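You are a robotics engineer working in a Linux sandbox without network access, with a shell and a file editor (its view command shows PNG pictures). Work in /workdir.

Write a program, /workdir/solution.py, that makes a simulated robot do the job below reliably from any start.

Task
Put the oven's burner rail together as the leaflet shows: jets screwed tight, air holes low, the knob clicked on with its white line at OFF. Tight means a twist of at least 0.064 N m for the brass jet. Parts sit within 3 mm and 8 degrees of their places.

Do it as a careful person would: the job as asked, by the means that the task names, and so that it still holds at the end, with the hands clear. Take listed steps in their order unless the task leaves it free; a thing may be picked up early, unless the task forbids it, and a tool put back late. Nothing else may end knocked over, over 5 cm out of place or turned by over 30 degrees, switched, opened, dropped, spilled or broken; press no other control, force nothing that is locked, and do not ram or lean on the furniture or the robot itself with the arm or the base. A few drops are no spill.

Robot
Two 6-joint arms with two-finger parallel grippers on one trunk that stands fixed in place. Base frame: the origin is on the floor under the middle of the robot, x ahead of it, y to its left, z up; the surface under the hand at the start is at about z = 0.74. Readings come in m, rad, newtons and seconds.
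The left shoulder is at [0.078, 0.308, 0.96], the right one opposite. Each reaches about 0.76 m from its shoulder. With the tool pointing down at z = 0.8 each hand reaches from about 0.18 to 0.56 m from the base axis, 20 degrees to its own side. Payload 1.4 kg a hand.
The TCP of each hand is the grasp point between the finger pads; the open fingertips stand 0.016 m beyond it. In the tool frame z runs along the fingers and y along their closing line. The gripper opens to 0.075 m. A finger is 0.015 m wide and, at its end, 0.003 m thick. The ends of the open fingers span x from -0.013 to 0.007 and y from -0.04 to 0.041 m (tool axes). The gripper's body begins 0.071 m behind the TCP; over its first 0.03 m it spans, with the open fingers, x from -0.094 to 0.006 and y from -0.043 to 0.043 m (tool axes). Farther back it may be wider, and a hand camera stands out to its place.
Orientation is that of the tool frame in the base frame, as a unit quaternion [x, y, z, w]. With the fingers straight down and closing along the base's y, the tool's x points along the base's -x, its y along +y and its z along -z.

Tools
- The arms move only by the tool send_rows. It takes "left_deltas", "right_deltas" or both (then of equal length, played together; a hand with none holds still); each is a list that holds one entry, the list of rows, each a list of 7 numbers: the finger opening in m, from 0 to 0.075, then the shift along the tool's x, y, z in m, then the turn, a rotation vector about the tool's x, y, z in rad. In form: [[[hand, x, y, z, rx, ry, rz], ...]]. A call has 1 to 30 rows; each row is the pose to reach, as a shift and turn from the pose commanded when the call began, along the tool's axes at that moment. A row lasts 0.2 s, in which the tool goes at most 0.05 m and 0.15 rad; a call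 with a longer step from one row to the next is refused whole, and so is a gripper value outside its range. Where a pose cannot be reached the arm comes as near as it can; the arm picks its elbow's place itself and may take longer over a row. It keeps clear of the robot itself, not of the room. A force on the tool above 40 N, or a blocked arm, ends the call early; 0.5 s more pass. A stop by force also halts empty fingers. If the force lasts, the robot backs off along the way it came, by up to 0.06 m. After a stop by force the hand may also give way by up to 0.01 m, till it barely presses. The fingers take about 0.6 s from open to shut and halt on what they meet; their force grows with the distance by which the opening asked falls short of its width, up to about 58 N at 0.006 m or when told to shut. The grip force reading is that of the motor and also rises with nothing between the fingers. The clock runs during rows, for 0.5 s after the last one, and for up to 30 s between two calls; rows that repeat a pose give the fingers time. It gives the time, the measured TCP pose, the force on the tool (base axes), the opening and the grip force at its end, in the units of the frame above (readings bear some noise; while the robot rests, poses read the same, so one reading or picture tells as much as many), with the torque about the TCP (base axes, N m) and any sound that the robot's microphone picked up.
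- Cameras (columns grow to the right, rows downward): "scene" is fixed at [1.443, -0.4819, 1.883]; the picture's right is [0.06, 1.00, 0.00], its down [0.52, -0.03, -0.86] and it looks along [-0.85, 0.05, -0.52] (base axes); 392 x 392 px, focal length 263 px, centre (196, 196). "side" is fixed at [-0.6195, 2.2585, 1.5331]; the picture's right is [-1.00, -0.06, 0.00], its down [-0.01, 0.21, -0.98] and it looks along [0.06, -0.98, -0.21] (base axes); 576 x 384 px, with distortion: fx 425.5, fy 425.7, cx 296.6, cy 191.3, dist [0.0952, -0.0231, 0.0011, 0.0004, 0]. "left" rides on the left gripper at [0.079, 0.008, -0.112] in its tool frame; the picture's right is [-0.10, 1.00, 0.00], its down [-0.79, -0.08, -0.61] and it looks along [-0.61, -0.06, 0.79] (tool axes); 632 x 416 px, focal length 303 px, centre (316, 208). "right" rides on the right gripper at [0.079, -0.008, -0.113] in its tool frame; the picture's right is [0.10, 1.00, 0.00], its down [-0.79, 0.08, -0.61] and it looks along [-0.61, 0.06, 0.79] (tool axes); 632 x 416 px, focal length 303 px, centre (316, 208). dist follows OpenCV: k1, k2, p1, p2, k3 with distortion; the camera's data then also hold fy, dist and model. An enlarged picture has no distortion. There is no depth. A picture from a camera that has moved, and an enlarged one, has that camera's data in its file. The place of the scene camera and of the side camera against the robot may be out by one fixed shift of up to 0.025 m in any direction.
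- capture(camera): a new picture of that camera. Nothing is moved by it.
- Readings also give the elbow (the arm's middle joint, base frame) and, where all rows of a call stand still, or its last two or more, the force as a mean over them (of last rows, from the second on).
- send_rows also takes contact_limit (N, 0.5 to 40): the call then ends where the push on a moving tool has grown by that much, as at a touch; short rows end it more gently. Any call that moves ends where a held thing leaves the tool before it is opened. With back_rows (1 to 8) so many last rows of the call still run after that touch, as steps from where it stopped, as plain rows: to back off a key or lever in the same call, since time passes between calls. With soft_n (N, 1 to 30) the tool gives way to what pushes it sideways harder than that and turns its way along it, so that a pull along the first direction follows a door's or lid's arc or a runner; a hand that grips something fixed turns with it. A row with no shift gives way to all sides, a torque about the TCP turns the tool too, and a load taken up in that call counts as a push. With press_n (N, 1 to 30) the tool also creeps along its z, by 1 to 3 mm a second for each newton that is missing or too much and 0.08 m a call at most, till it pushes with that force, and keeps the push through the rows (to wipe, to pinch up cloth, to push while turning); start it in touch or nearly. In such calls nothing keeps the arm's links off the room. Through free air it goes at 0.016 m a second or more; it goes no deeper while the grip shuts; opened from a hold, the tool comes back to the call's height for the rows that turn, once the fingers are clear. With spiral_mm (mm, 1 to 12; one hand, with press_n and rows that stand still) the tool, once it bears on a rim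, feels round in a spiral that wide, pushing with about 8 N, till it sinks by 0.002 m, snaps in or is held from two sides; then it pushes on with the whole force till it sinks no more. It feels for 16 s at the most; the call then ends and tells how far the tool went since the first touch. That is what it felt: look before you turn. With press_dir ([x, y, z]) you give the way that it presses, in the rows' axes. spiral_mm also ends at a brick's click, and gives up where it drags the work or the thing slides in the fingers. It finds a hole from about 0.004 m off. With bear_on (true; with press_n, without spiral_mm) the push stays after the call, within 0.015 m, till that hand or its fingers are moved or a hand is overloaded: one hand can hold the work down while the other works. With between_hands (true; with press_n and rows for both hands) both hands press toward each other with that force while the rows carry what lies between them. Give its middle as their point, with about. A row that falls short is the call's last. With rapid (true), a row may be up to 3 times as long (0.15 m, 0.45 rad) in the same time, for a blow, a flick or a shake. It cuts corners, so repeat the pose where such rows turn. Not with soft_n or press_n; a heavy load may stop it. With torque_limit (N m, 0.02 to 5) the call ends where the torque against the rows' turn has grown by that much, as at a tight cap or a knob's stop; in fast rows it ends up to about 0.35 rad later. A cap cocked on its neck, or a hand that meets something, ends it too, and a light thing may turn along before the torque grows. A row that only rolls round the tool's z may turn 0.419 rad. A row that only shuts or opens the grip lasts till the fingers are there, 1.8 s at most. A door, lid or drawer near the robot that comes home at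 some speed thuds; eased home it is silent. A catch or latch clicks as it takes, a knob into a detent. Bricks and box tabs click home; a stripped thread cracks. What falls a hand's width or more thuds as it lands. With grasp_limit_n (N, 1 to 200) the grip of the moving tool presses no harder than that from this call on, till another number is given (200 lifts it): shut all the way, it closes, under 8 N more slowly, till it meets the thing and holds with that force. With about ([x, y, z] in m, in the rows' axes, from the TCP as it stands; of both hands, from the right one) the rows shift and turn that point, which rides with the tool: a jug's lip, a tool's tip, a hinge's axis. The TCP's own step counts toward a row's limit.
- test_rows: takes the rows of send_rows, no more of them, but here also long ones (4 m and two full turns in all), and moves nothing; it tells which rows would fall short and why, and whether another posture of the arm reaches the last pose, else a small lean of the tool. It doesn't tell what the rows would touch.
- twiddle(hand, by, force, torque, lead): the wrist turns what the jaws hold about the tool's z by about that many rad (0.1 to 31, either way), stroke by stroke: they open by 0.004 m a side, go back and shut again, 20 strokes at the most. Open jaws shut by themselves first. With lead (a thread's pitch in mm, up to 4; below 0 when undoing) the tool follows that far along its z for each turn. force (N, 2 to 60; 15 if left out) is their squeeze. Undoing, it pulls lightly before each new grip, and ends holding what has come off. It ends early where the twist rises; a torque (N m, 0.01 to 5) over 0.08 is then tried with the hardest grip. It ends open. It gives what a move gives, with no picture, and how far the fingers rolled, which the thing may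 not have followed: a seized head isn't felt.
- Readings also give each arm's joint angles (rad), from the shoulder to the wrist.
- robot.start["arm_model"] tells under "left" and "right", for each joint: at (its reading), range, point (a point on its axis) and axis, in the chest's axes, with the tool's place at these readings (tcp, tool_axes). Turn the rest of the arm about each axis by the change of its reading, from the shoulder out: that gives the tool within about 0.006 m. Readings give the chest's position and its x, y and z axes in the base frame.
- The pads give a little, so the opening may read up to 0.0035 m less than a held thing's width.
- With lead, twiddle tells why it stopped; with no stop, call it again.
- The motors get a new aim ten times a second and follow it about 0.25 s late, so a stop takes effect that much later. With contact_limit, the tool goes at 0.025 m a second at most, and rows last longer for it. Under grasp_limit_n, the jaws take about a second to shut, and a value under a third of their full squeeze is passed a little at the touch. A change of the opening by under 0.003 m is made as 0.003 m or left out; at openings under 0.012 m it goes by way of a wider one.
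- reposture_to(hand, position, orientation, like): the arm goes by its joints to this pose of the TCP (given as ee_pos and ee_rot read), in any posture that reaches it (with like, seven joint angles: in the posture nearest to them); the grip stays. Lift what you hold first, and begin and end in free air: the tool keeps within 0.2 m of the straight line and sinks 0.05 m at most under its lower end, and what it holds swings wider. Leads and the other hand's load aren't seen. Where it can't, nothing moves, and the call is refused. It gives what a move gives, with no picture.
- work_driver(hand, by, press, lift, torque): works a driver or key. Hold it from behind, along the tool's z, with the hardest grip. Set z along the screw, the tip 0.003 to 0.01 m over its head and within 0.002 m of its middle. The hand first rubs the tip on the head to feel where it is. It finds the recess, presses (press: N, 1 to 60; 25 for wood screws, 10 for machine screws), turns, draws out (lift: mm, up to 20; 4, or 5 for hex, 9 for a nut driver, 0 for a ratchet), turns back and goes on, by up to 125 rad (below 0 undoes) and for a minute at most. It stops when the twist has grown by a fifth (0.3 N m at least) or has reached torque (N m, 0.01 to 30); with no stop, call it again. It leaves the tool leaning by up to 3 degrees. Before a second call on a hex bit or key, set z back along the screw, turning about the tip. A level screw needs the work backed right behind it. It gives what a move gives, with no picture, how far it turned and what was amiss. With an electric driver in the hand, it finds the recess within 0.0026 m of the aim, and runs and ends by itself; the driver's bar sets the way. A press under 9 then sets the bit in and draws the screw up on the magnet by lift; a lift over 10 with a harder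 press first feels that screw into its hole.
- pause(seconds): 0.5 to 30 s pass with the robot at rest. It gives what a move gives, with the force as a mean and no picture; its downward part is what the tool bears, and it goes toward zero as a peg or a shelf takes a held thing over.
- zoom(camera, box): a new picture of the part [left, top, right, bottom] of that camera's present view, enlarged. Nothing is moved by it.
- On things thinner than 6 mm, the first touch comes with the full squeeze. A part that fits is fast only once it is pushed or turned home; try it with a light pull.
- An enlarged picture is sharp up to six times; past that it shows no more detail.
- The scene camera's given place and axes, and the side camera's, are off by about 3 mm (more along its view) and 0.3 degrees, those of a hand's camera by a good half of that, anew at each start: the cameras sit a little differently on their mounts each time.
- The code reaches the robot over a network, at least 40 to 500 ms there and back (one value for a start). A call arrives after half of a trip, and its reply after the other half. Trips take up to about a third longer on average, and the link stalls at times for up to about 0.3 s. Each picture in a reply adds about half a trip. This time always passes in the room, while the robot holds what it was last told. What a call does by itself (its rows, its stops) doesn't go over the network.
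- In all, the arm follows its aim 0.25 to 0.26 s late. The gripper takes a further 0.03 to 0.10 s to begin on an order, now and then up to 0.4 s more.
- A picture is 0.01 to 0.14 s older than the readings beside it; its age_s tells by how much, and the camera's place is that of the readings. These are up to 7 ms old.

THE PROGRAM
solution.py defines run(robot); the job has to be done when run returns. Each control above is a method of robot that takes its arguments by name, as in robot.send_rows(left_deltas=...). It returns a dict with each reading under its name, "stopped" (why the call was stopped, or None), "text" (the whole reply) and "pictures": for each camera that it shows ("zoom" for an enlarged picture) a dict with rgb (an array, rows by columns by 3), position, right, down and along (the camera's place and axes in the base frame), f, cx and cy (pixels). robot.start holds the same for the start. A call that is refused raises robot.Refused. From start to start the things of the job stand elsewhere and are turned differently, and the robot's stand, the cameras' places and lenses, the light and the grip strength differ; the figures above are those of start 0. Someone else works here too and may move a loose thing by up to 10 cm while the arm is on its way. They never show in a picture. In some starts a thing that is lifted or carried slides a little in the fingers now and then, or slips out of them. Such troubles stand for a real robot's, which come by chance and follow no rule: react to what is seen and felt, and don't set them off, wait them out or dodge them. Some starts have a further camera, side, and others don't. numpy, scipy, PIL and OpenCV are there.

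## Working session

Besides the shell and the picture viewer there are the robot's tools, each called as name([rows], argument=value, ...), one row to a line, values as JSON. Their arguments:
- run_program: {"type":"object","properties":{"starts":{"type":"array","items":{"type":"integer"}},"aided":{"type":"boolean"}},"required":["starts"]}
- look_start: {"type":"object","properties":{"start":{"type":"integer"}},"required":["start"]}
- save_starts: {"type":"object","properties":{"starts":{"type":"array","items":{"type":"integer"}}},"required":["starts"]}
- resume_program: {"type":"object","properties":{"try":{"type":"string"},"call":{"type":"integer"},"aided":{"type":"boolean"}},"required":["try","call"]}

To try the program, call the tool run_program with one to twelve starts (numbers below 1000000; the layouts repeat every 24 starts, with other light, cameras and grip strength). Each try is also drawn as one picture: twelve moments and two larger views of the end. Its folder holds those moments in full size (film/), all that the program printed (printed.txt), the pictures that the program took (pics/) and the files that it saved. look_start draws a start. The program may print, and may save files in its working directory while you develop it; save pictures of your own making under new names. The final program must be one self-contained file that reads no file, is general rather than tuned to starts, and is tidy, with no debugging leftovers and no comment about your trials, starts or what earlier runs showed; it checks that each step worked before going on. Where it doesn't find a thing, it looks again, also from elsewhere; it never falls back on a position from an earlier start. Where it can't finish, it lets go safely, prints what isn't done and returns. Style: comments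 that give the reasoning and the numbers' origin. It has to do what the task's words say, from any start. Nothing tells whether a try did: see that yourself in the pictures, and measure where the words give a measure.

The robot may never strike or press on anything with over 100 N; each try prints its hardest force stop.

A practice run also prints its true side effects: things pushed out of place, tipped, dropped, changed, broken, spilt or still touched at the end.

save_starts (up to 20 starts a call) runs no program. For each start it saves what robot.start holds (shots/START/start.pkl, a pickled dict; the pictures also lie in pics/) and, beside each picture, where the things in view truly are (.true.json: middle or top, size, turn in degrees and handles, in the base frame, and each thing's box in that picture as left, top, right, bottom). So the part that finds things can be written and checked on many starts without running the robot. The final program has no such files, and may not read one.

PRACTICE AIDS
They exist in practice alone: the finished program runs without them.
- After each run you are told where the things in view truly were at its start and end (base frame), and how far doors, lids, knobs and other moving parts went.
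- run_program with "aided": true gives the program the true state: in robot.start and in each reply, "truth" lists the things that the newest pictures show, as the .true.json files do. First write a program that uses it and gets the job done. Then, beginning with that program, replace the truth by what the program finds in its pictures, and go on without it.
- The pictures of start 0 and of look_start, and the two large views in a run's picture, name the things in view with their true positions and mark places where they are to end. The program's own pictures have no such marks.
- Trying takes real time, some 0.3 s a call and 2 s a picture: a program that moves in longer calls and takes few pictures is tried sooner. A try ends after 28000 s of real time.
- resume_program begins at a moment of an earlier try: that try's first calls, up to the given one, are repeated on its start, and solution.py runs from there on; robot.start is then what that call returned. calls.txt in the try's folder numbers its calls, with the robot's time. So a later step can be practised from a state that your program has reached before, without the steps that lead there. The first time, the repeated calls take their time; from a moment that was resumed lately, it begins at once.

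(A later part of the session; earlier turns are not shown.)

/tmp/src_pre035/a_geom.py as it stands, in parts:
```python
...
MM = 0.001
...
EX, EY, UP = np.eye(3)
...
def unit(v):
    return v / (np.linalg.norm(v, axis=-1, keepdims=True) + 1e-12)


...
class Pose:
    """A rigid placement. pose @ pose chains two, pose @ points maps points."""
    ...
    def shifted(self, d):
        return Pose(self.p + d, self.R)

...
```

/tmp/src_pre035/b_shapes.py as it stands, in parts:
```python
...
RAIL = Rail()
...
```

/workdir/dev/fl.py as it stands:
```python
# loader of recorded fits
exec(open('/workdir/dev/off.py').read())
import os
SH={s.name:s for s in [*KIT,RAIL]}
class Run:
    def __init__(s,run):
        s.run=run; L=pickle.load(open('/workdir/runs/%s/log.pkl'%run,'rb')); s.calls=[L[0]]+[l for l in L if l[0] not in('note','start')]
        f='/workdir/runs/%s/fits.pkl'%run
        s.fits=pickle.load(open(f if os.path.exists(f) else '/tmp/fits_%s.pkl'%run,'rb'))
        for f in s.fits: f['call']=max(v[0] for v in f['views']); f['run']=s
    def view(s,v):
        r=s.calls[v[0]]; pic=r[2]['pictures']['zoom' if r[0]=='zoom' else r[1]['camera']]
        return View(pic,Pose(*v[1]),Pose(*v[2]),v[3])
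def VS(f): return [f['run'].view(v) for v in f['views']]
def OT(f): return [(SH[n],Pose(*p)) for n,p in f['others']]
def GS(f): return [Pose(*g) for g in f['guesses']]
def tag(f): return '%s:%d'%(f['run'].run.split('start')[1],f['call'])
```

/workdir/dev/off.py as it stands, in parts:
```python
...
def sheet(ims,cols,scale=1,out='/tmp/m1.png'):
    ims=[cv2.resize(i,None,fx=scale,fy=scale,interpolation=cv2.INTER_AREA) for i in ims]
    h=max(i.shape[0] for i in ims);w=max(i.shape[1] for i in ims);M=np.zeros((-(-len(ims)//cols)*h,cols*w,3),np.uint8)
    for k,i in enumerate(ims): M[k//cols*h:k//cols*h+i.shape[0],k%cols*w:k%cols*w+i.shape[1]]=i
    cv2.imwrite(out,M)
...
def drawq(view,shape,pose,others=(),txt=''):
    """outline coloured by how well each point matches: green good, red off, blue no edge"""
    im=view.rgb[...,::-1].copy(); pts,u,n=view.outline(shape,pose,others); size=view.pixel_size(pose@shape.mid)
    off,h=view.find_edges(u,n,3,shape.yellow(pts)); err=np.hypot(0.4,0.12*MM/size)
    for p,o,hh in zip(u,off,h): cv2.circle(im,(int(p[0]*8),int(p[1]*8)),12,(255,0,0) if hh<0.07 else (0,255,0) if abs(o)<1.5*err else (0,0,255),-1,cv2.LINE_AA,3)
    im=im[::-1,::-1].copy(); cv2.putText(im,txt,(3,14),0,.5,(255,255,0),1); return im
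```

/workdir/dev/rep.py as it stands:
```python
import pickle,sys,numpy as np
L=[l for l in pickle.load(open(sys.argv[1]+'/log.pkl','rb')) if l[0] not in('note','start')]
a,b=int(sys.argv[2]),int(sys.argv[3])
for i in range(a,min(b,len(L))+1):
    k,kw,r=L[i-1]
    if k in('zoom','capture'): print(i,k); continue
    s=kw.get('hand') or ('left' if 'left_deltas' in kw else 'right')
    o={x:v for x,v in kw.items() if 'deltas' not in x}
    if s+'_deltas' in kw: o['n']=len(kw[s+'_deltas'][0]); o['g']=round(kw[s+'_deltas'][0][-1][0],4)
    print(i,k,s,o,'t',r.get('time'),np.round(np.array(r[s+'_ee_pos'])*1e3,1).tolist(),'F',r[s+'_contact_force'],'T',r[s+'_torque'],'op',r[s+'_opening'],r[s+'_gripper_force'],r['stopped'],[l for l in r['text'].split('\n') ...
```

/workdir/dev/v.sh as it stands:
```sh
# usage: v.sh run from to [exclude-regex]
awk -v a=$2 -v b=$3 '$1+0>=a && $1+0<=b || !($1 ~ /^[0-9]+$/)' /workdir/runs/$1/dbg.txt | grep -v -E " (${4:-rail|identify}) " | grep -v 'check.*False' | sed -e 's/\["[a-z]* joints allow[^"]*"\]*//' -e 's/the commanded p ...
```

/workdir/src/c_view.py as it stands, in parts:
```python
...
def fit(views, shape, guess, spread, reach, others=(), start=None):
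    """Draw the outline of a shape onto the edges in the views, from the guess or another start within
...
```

```bash
cd /workdir; W=150 sh dev/v.sh 035_start94 385 500 'vote|rail'; python3 dev/rep.py runs/035_start94 411 414 | cut -c1-330
```

```text
385 1006s stroke0 [0.5,-2.3,-1.2] [-0.5,-0.2,-0.1] F[-5.1,3.4,0.7] T[0.0,-0.08,-0.01] op16.7  
386 1013s stroke1 [-0.9,1.0,-1.8] [1.1,0.8,0.7] F[0.5,-1.8,0.1] T[0.2,0.15,0.09] op16.7 (False,18) 
389 1021s stroke0 [1.5,-1.8,3.3] [-0.6,-0.8,0.1] F[-4.2,4.2,0.4] T[-0.07,0.07,-0.02] op16.3  
390 1029s stroke1 [-0.5,-1.1,3.0] [0.6,0.5,0.5] F[-3.8,0.0,0.4] T[0.15,0.11,0.08] op16.3 (False,18) 
393 1036s stroke0 [1.0,-1.8,2.4] [-0.9,-0.8,0.1] F[-2.4,1.5,1.9] T[-0.16,0.09,-0.02] op16.7  
394 1044s stroke1 [-0.9,-0.3,1.6] [0.1,0.6,0.3] F[5.4,-2.0,1.7] T[0.17,0.11,0.07] op16.3 (False,18) 
397 1053s stroke0 [1.0,-1.7,1.1] [-1.1,-1.0,0.0] F[-6.4,5.3,1.0] T[-0.09,0.02,-0.01] op16.7  
398 1061s stroke1 [-0.4,-0.2,0.5] [0.3,0.5,0.2] F[-3.1,-0.5,0.8] T[0.14,-0.01,0.1] op16.7 (False,18) 
401 1069s stroke0 [0.9,-2.1,0.7] [-1.1,-1.1,-0.0] F[-10.5,7.7,1.3] T[-0.14,-0.03,-0.05] op16.7  
402 1076s stroke1 [-1.0,-0.2,0.2] [0.4,0.6,0.4] F[6.5,-1.3,2.1] T[0.19,0.02,0.07] op16.7 (False,18) 
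405 1094s stroke0 [1.1,-1.7,1.0] [-1.1,-0.9,0.0] F[-10.1,7.8,0.6] T[-0.08,-0.01,-0.08] op16.7  
406 1102s stroke1 [-1.2,-0.1,0.8] [0.4,0.6,0.4] F[5.9,-2.2,1.9] T[0.17,0.14,0.05] op16.3 (False,18) 
409 1111s stroke0 [0.9,-1.6,0.7] [-1.2,-1.1,0.1] F[-2.9,2.1,0.6] T[0.0,0.15,0.04] op16.7  
410 1119s stroke1 [-0.4,-0.3,0.5] [0.5,0.1,0.0] F[-9.6,1.2,-1.1] T[0.09,0.08,0.07] op16.7 (False,18) 
413 1123s mishap stopped in row 4 (left hand): the force on the tool passed its limit at 40 N (the readings are from after the stop); 
414 1124s strokes left [583.9,75.8,801.2] az33 t40 .. [588.6,85.3,801.2] az-86 t40
418 1128s standing last jet 0.80 [-0.1,0.4,-2.7] [-0.6,-0.4,0.0] true[584.0,84.0,790.0] y-95 t0
422 1137s standing last jet 0.71 [-0.9,0.6,-2.9] [0.5,-0.3,-0.0] true[584.0,84.0,790.0] y-95 t0
426 1146s standing last jet 0.81 [-0.0,0.2,-3.2] [0.7,-0.5,-0.0] true[584.0,84.0,790.0] y-95 t0
426 1146s errors [[1.4,-0.1,-1.0],[-0.9,-0.8,-0.3],[-0.6,-1.2,-0.3]]
428 1154s settle [0.0,0.4,-0.1] w0.05 op36
429 1156s stroke0 [0.7,-0.6,-0.1] [-0.3,-0.0,-0.2] F[3.1,-2.8,0.2] T[-0.03,0.04,-0.03] op16.7  
430 1162s stroke1 [-1.2,0.8,-1.0] [0.0,1.2,0.8] F[8.1,-2.4,0.8] T[0.16,0.03,0.18] op16.7 (False,17) 
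434 1175s settle [-0.1,-0.9,-0.0] w0.03 op36
435 1176s stroke0 [0.3,-1.2,0.1] [-0.2,-0.1,0.1] F[3.2,-1.8,0.3] T[0.02,0.1,-0.01] op16.7  
437 1179s stroke1 [-0.3,-1.4,-0.1] [-0.6,-0.6,-0.6] F[0.3,-0.1,0.4] T[0.12,0.09,-0.01] op16.3 (True,1) 
440 1183s stroke0 [1.0,-1.2,3.3] [-0.5,-0.6,-0.1] F[-0.5,1.9,1.4] T[-0.08,0.11,-0.11] op16.3  
442 1185s stroke1 [2.2,-0.6,3.7] [-0.9,-0.9,4.6] F[3.7,-2.8,0.0] T[0.08,0.06,0.04] op16.3 (True,1) 
447 1189s standing last jet 0.77 [-0.1,0.1,-3.6] [0.6,-0.4,0.0] true[584.0,84.0,789.0] y141 t0
447 1189s plan left lomitu [435.7,218.1,788.3] az-15 t20 w25
450 1198s check lomitu 0.78 n160 [439.3,218.0,779.4] el90 (True,) true[434.0,220.0,777.0] y-95 t0
453 1202s check lomitu 0.76 n160 [439.4,216.8,779.6] el90 (True,) true[434.0,220.0,777.0] y-95 t0
456 1209s check lomitu 0.83 n160 [439.6,218.5,779.0] el90 (True,) true[434.0,220.0,777.0] y-95 t0
456 1209s plan left lomitu [437.1,219.2,790.2] az-15 t20 w25
461 1222s settle [0.7,-0.2,0.0] w0.41 op43
462 1222s check lomitu 0.80 n161 [439.4,217.6,778.6] el90 (True,) true[434.0,220.0,777.0] y-95 t0
464 1229s settle [-0.3,-0.2,0.2] w0.48 op43
465 1231s grip 23.9 32.2
469 1238s hold 0.80 change [0.4,0.8,1.0] [0.2,0.1,-0.1] at [13.9,0.9,48.2]
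471 1244s settle [-0.1,0.3,1.5] w1.01 op24
473 1244s hold 0.83 change [-0.0,0.0,0.1] [-0.0,0.1,0.0] at [13.9,0.9,48.2]
473 1244s base 0.62 [0.2,0.1,-0.1] [0.0,-0.1,-0.0]
475 1252s settle [-0.2,-0.4,-0.5] w1.29 op24
477 1252s hold 0.86 change [-0.0,0.1,-0.0] [-0.1,-0.0,0.0] at [13.9,1.0,48.2]
477 1252s base 0.66 [0.2,0.0,-0.0] [0.0,-0.2,-0.0]
479 1259s settle [0.6,0.3,0.7] w0.89 op24
480 1266s at [-1.8,-0.0,0.7] [-0.2,0.2,-0.1] F[-5.9,0.4,-1.5] T[0.01,0.04,-0.06] op23.9  
483 1267s hold 0.85 change [-0.2,0.1,-0.0] [-0.1,-0.4,0.0] at [13.7,1.1,48.2]
483 1267s base 0.00 [0.0,0.0,0.0] [0.0,0.0,0.0]
483 1267s seated first mixer tube [-1.1,0.4,0.9]
488 1273s base 0.00 [0.0,0.0,0.0] [0.0,0.0,0.0]
488 1273s standing first mixer tube 0.79 [-0.9,0.4,1.1] [-0.1,-0.2,-0.0] true[573.0,253.0,815.0] y-91 t0
488 1273s plan left shmitu [406.5,335.1,786.4] az-0 t28 w25
493 1288s settle [0.2,0.8,0.6] w-0.23 op43
494 1288s check shmitu 0.80 n171 [411.6,336.2,765.5] el89 (True,) true[405.0,338.0,765.0] y57 t0
496 1294s settle [1.1,0.7,0.4] w0.33 op43
497 1296s grip 23.9 32.6
500 1302s mishap stopped in row 12 (left hand): the held thing left the tool; 
411 send_rows left {'n': 1, 'g': 0.036} t 1120.4 [585.4, 90.6, 803.2] F [-7.0, 0.5, 0.1] T [0.06, 0.0, 0.08] op 0.0357 0.1 None ["left joints allow a turn about the tool's z of: [0.873, -0.175]"]
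412 send_rows left {'n': 21, 'g': 0.036} t 1121.8 [581.7, 89.6, 797.7] F [-8.1, 0.6, -0.8] T [0.02, -0.03, 0.03] op 0.0357 0.1 stopped in row 4 (left hand): the force on the tool passed its limit at 40 N (the readings are from after the stop); the commanded pose is now the measured one ["left joints allow a turn about the tool's
413 reposture_to left {'hand': 'left', 'position': [0.5817, 0.0896, 0.7977], 'like': [0.258, 1.227, 0.0, 0.679, 0.979, 0.922, -1.077], 'orientation': [0.6138241645616723, 0.712795813245069, -0.24193069678163634, 0.23793184228937786]} t 1122.7 [581.6, 89.4, 800.3] F [5.4, -0.1, 1.6] T [-0.01, 0.06, 0.01] op 0.0357 0.0 None ['stop
414 send_rows left {'n': 4, 'g': 0.036} t 1124.2 [580.3, 89.7, 824.9] F [4.4, -0.6, -1.5] T [-0.04, -0.06, -0.03] op 0.0357 0.0 None ["left joints allow a turn about the tool's z of: [0.873, 0.0]", 'stops so far: 1, the hardest at 40 N']
```

```bash
cd /workdir; W=140 sh dev/v.sh 035_start85 100 125 'vote'; W=140 sh dev/v.sh 035_start90 130 140 'vote';  W=140 sh dev/v.sh 035_start90 268 278 'vote'; cat > /tmp/v1.py <<'EOF'
exec(open('/workdir/dev/fl.py').read())
ims=[]
for run,calls in (('035_start94',(505,506,541,571)),('035_start85',(103,112)),('035_start90',(134,272))):
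    R=Run(run)
    for c in calls:
        fs=[f for f in R.fits if f['call']==c and (f['shape']!='burner rail' or run!='035_start94')]
        if not fs: print('none',run,c); continue
        f=max(fs,key=lambda f:f['match']) if run=='035_start94' else fs[-1]
        ims.append(drawq(VS(f)[-1],SH[f['shape']],Pose(*f['pose']),OT(f),tag(f)+' %s %.2f'%(f['by'],f['match'])))
sheet(ims,3,0.65)
EOF
export OMP_NUM_THREADS=1; python3 /tmp/v1.py
```

```text
103 251s rail 0.45 n298
103 251s standing first jet 0.00 [-12.1,5.9,-9.2] [0.0,0.0,0.0] true[582.0,219.0,793.0] y169 t0
107 260s rail 0.68 n323
107 260s standing first jet 0.71 [-0.5,0.0,0.0] [-0.3,-0.8,0.0] true[582.0,219.0,793.0] y169 t0
107 260s mishap the first jet doesn't show from where it is to be turned
108 264s strokes left [582.5,210.9,802.3] az68 t28 .. [583.8,218.8,802.3] az-86 t28
112 271s rail 0.70 n401
112 271s standing first jet 0.76 [-1.4,-3.8,-5.1] [-1.3,1.0,-0.0] true[582.0,219.0,793.0] y169 t0
116 279s rail 0.69 n326
116 279s standing first jet 0.71 [-0.7,-0.0,0.4] [-0.1,-0.7,0.0] true[582.0,219.0,793.0] y169 t0
116 279s mishap the first jet doesn't show from where it is to be turned
117 284s strokes left [581.6,212.4,802.3] az68 t28 .. [582.9,220.3,802.3] az-86 t28
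121 290s rail 0.57 n526
121 290s standing first jet 0.77 [-1.2,-2.5,-4.7] [-1.4,1.2,-0.0] true[582.0,219.0,793.0] y169 t0
125 298s rail 0.64 n317
125 298s standing first jet 0.65 [-0.9,0.1,1.1] [-0.7,-1.8,0.0] true[582.0,219.0,793.0] y169 t0
130 277s rail 0.71 n334
130 277s standing first jet 0.70 [-0.6,0.2,1.0] [-0.3,-0.6,-0.0] true[540.0,104.0,793.0] y-51 t0
134 284s rail 0.45 n520
134 284s standing first jet 0.74 [-2.7,-2.7,2.7] [1.0,-4.2,-0.1] true[540.0,104.0,793.0] y-51 t0
138 293s rail 0.73 n330
138 293s standing first jet 0.71 [-0.5,0.2,0.7] [-0.3,-0.7,0.0] true[540.0,104.0,793.0] y-51 t0
138 293s mishap the first jet doesn't show from where it is to be turned
139 296s strokes left [540.1,102.0,803.0] az83 t10 .. [539.9,103.4,803.0] az-71 t10
272 637s rail 0.72 n701
272 637s standing middle jet 0.80 [0.8,2.8,2.8] [-0.4,-1.1,0.0] true[531.0,20.0,793.0] y-81 t0
276 645s rail 0.78 n308
276 645s standing middle jet 0.74 [0.1,-1.0,-0.6] [-0.5,-0.8,-0.0] true[531.0,20.0,793.0] y-81 t0
276 645s mishap the middle jet doesn't show from where it is to be turned
277 648s strokes left [527.6,14.5,801.7] az39 t35 .. [532.7,23.1,801.7] az-101 t35Traceback (most recent call last):
  File "/tmp/v1.py", line 9, in <module>
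    ims.append(drawq(VS(f)[-1],SH[f['shape']],Pose(*f['pose']),OT(f),tag(f)+' %s %.2f'%(f['by'],f['match'])))
               ~~~~~^^^^^^^^^^^^^^^^^^^^^^^^^^^^^^^^^^^^^^^^^^^^^^^^^^^^^^^^^^^^^^^^^^^^^^^^^^^^^^^^^^^^^^^^
  File "<string>", line 46, in drawq
  File "/workdir/src/c_view.py", line 73, in find_edges
    profile = profile + self.sample(image, at) / 3
                        ~~~~~~~~~~~^^^^^^^^^^^
  File "/workdir/src/c_view.py", line 42, in sample
    return cv2.remap(image, u[..., 0], u[..., 1], cv2.INTER_LINEAR, borderMode=cv2.BORDER_REPLICATE)
           ~~~~~~~~~^^^^^^^^^^^^^^^^^^^^^^^^^^^^^^^^^^^^^^^^^^^^^^^^^^^^^^^^^^^^^^^^^^^^^^^^^^^^^^^^
cv2.error: OpenCV(4.12.0) /io/opencv/modules/imgproc/src/imgwarp.cpp:1703: error: (-215:Assertion failed) !_map1.empty() in function 'remap'
```

View /tmp/m1.png

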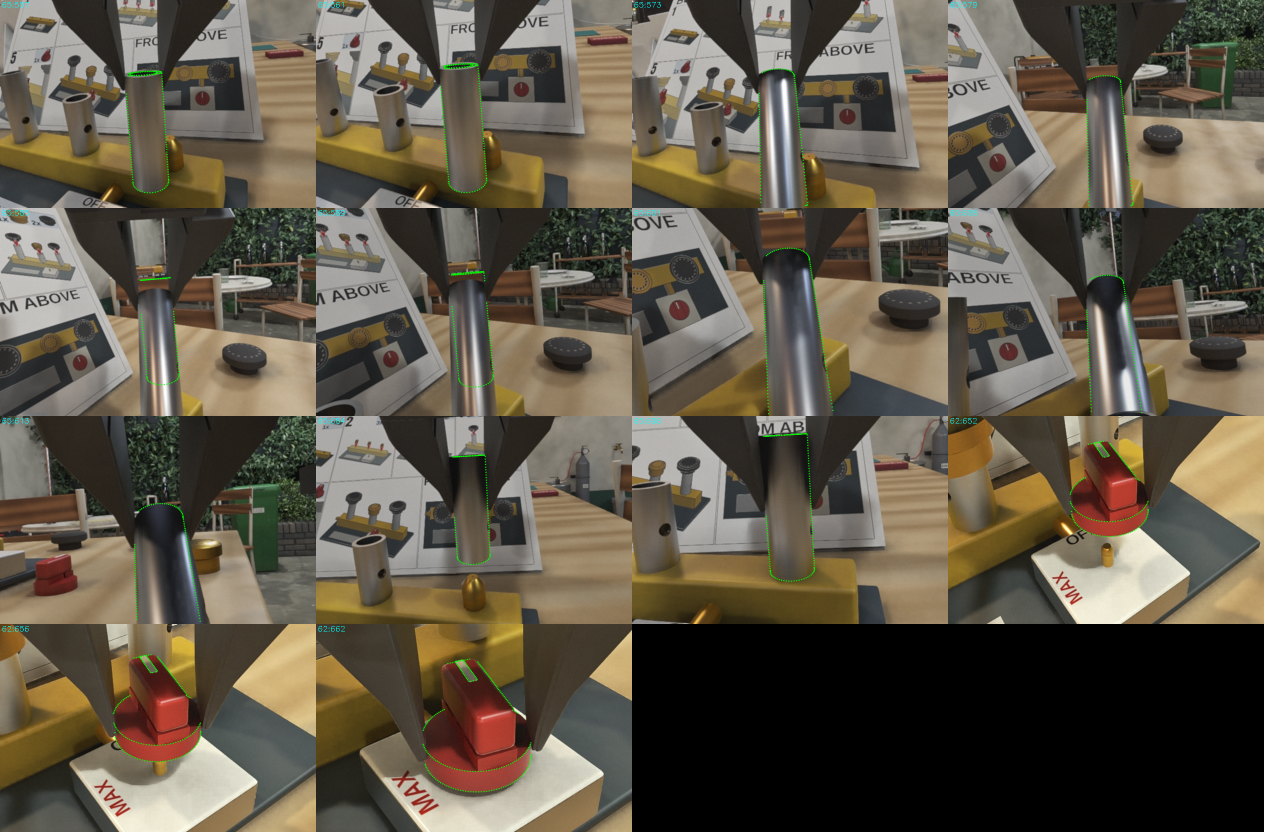

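```bash
cd /workdir; cat > /tmp/v1.py <<'EOF'
exec(open('/workdir/dev/fl.py').read())
ims=[]
for run,calls in (('035_start94',(505,506,541)),('035_start85',(103,112,121)),('035_start90',(134,272))):
    R=Run(run)
    for c in calls:
        fs=[f for f in R.fits if f['call']==c and (f['shape']!='burner rail')==(run=='035_start94')]
        if not fs: print('none',run,c); continue
        f=max(fs,key=lambda f:f['match'])
        print(tag(f),[(x['by'],round(x['match'],2)) for x in fs][:12])
        ims.append(drawq(VS(f)[0],SH[f['shape']],Pose(*f['pose']),[] if f['shape']=='burner rail' else OT(f),tag(f)+' %s %.2f'%(f['by'],f['match'])))
sheet(ims,3,0.65)
EOF
export OMP_NUM_THREADS=1; python3 /tmp/v1.py | tr -d "'" | sed 's/np.float64//g'
```

```text
94:505 [(discover, (0.62))]
94:506 [(identify, (0.34)), (identify, (0.64))]
94:541 [(identify, (0.32)), (identify, (0.7))]
85:103 [(best_of, (0.43)), (best_of, (0.43)), (best_of, (0.43))]
85:112 [(best_of, (0.7)), (best_of, (0.7)), (best_of, (0.7)), (sight_rail, (0.7))]
85:121 [(best_of, (0.57)), (best_of, (0.57)), (best_of, (0.57)), (sight_rail, (0.56))]
90:134 [(best_of, (0.45)), (best_of, (0.42)), (best_of, (0.42))]
90:272 [(best_of, (0.72)), (best_of, (0.72)), (best_of, (0.72)), (sight_rail, (0.72))]
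```

View /tmp/m1.png

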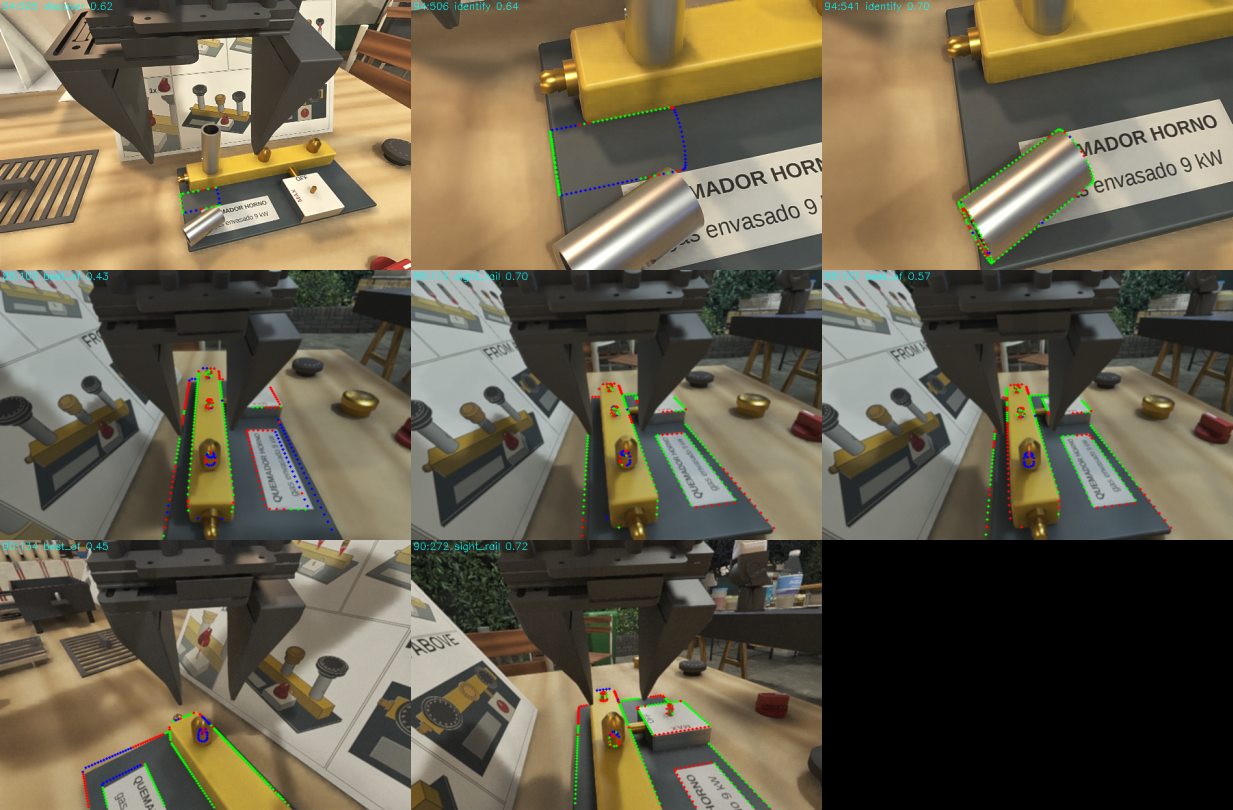

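```bash
cd /workdir; cat > dev/t24.py <<'EOF'
exec(open('/workdir/dev/fl.py').read())
out=[]
for run in sys.argv[1:]:
    R=Run(run); by=collections.defaultdict(list)
    for f in R.fits:
        if f['by']=='best_of' and f['kind']=='fit' and f['shape']=='burner rail' and 20<f['call']<470: by[f['call']].append(f)
    for call,fs in by.items():
        f=max(fs,key=lambda f:f['match'])
        if not 0.3<f['match']<0.76 or f['count']<150: continue
        V=VS(f); best=Pose(*f['pose']); rail=GS(f)[0]; sp=f['spread']; ot=OT(f)
        base=fit(V,RAIL,rail,sp,2*MM,ot,best); res=[base.match]
        ray=unit(best.p-V[0].eye.p)
        def tr(ds,reach): return max(fit(V,RAIL,rail,sp,reach*MM,ot,best.shifted(d)).match for d in ds)
        res+=[tr([best.R[:,0]*s*MM for s in(-8,8)],5),tr([0*UP],14),tr([ray*s*MM for s in(-8,8)],5),tr([UP*s*MM for s in(-5,5)],5)]
        out.append(res)
        if max(res)>res[0]+0.04: print(tag(f),np.round(res,2).tolist())
    del R
o=np.array(out); print(len(o),'gains>0.04:',((o[:,1:]-o[:,:1])>0.04).sum(0))
EOF
export OMP_NUM_THREADS=1; (python3 dev/t24.py 035_start85 035_start75 035_start78 035_start82 035_start87 > /tmp/o1 2>&1 &  python3 dev/t24.py 035_start90 035_start88 035_start92 035_start93 035_start94 > /tmp/o2 2>&1; wait); cat /tmp/o1 /tmp/o2
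```

```text
54 gains>0.04: [0 0 0 0]
90:134 [0.28, 0.26, 0.05, 0.66, 0.66]
90:272 [0.67, 0.67, 0.62, 0.77, 0.67]
92:146 [0.34, 0.28, 0.24, 0.72, 0.72]
27 gains>0.04: [0 0 3 2]
```

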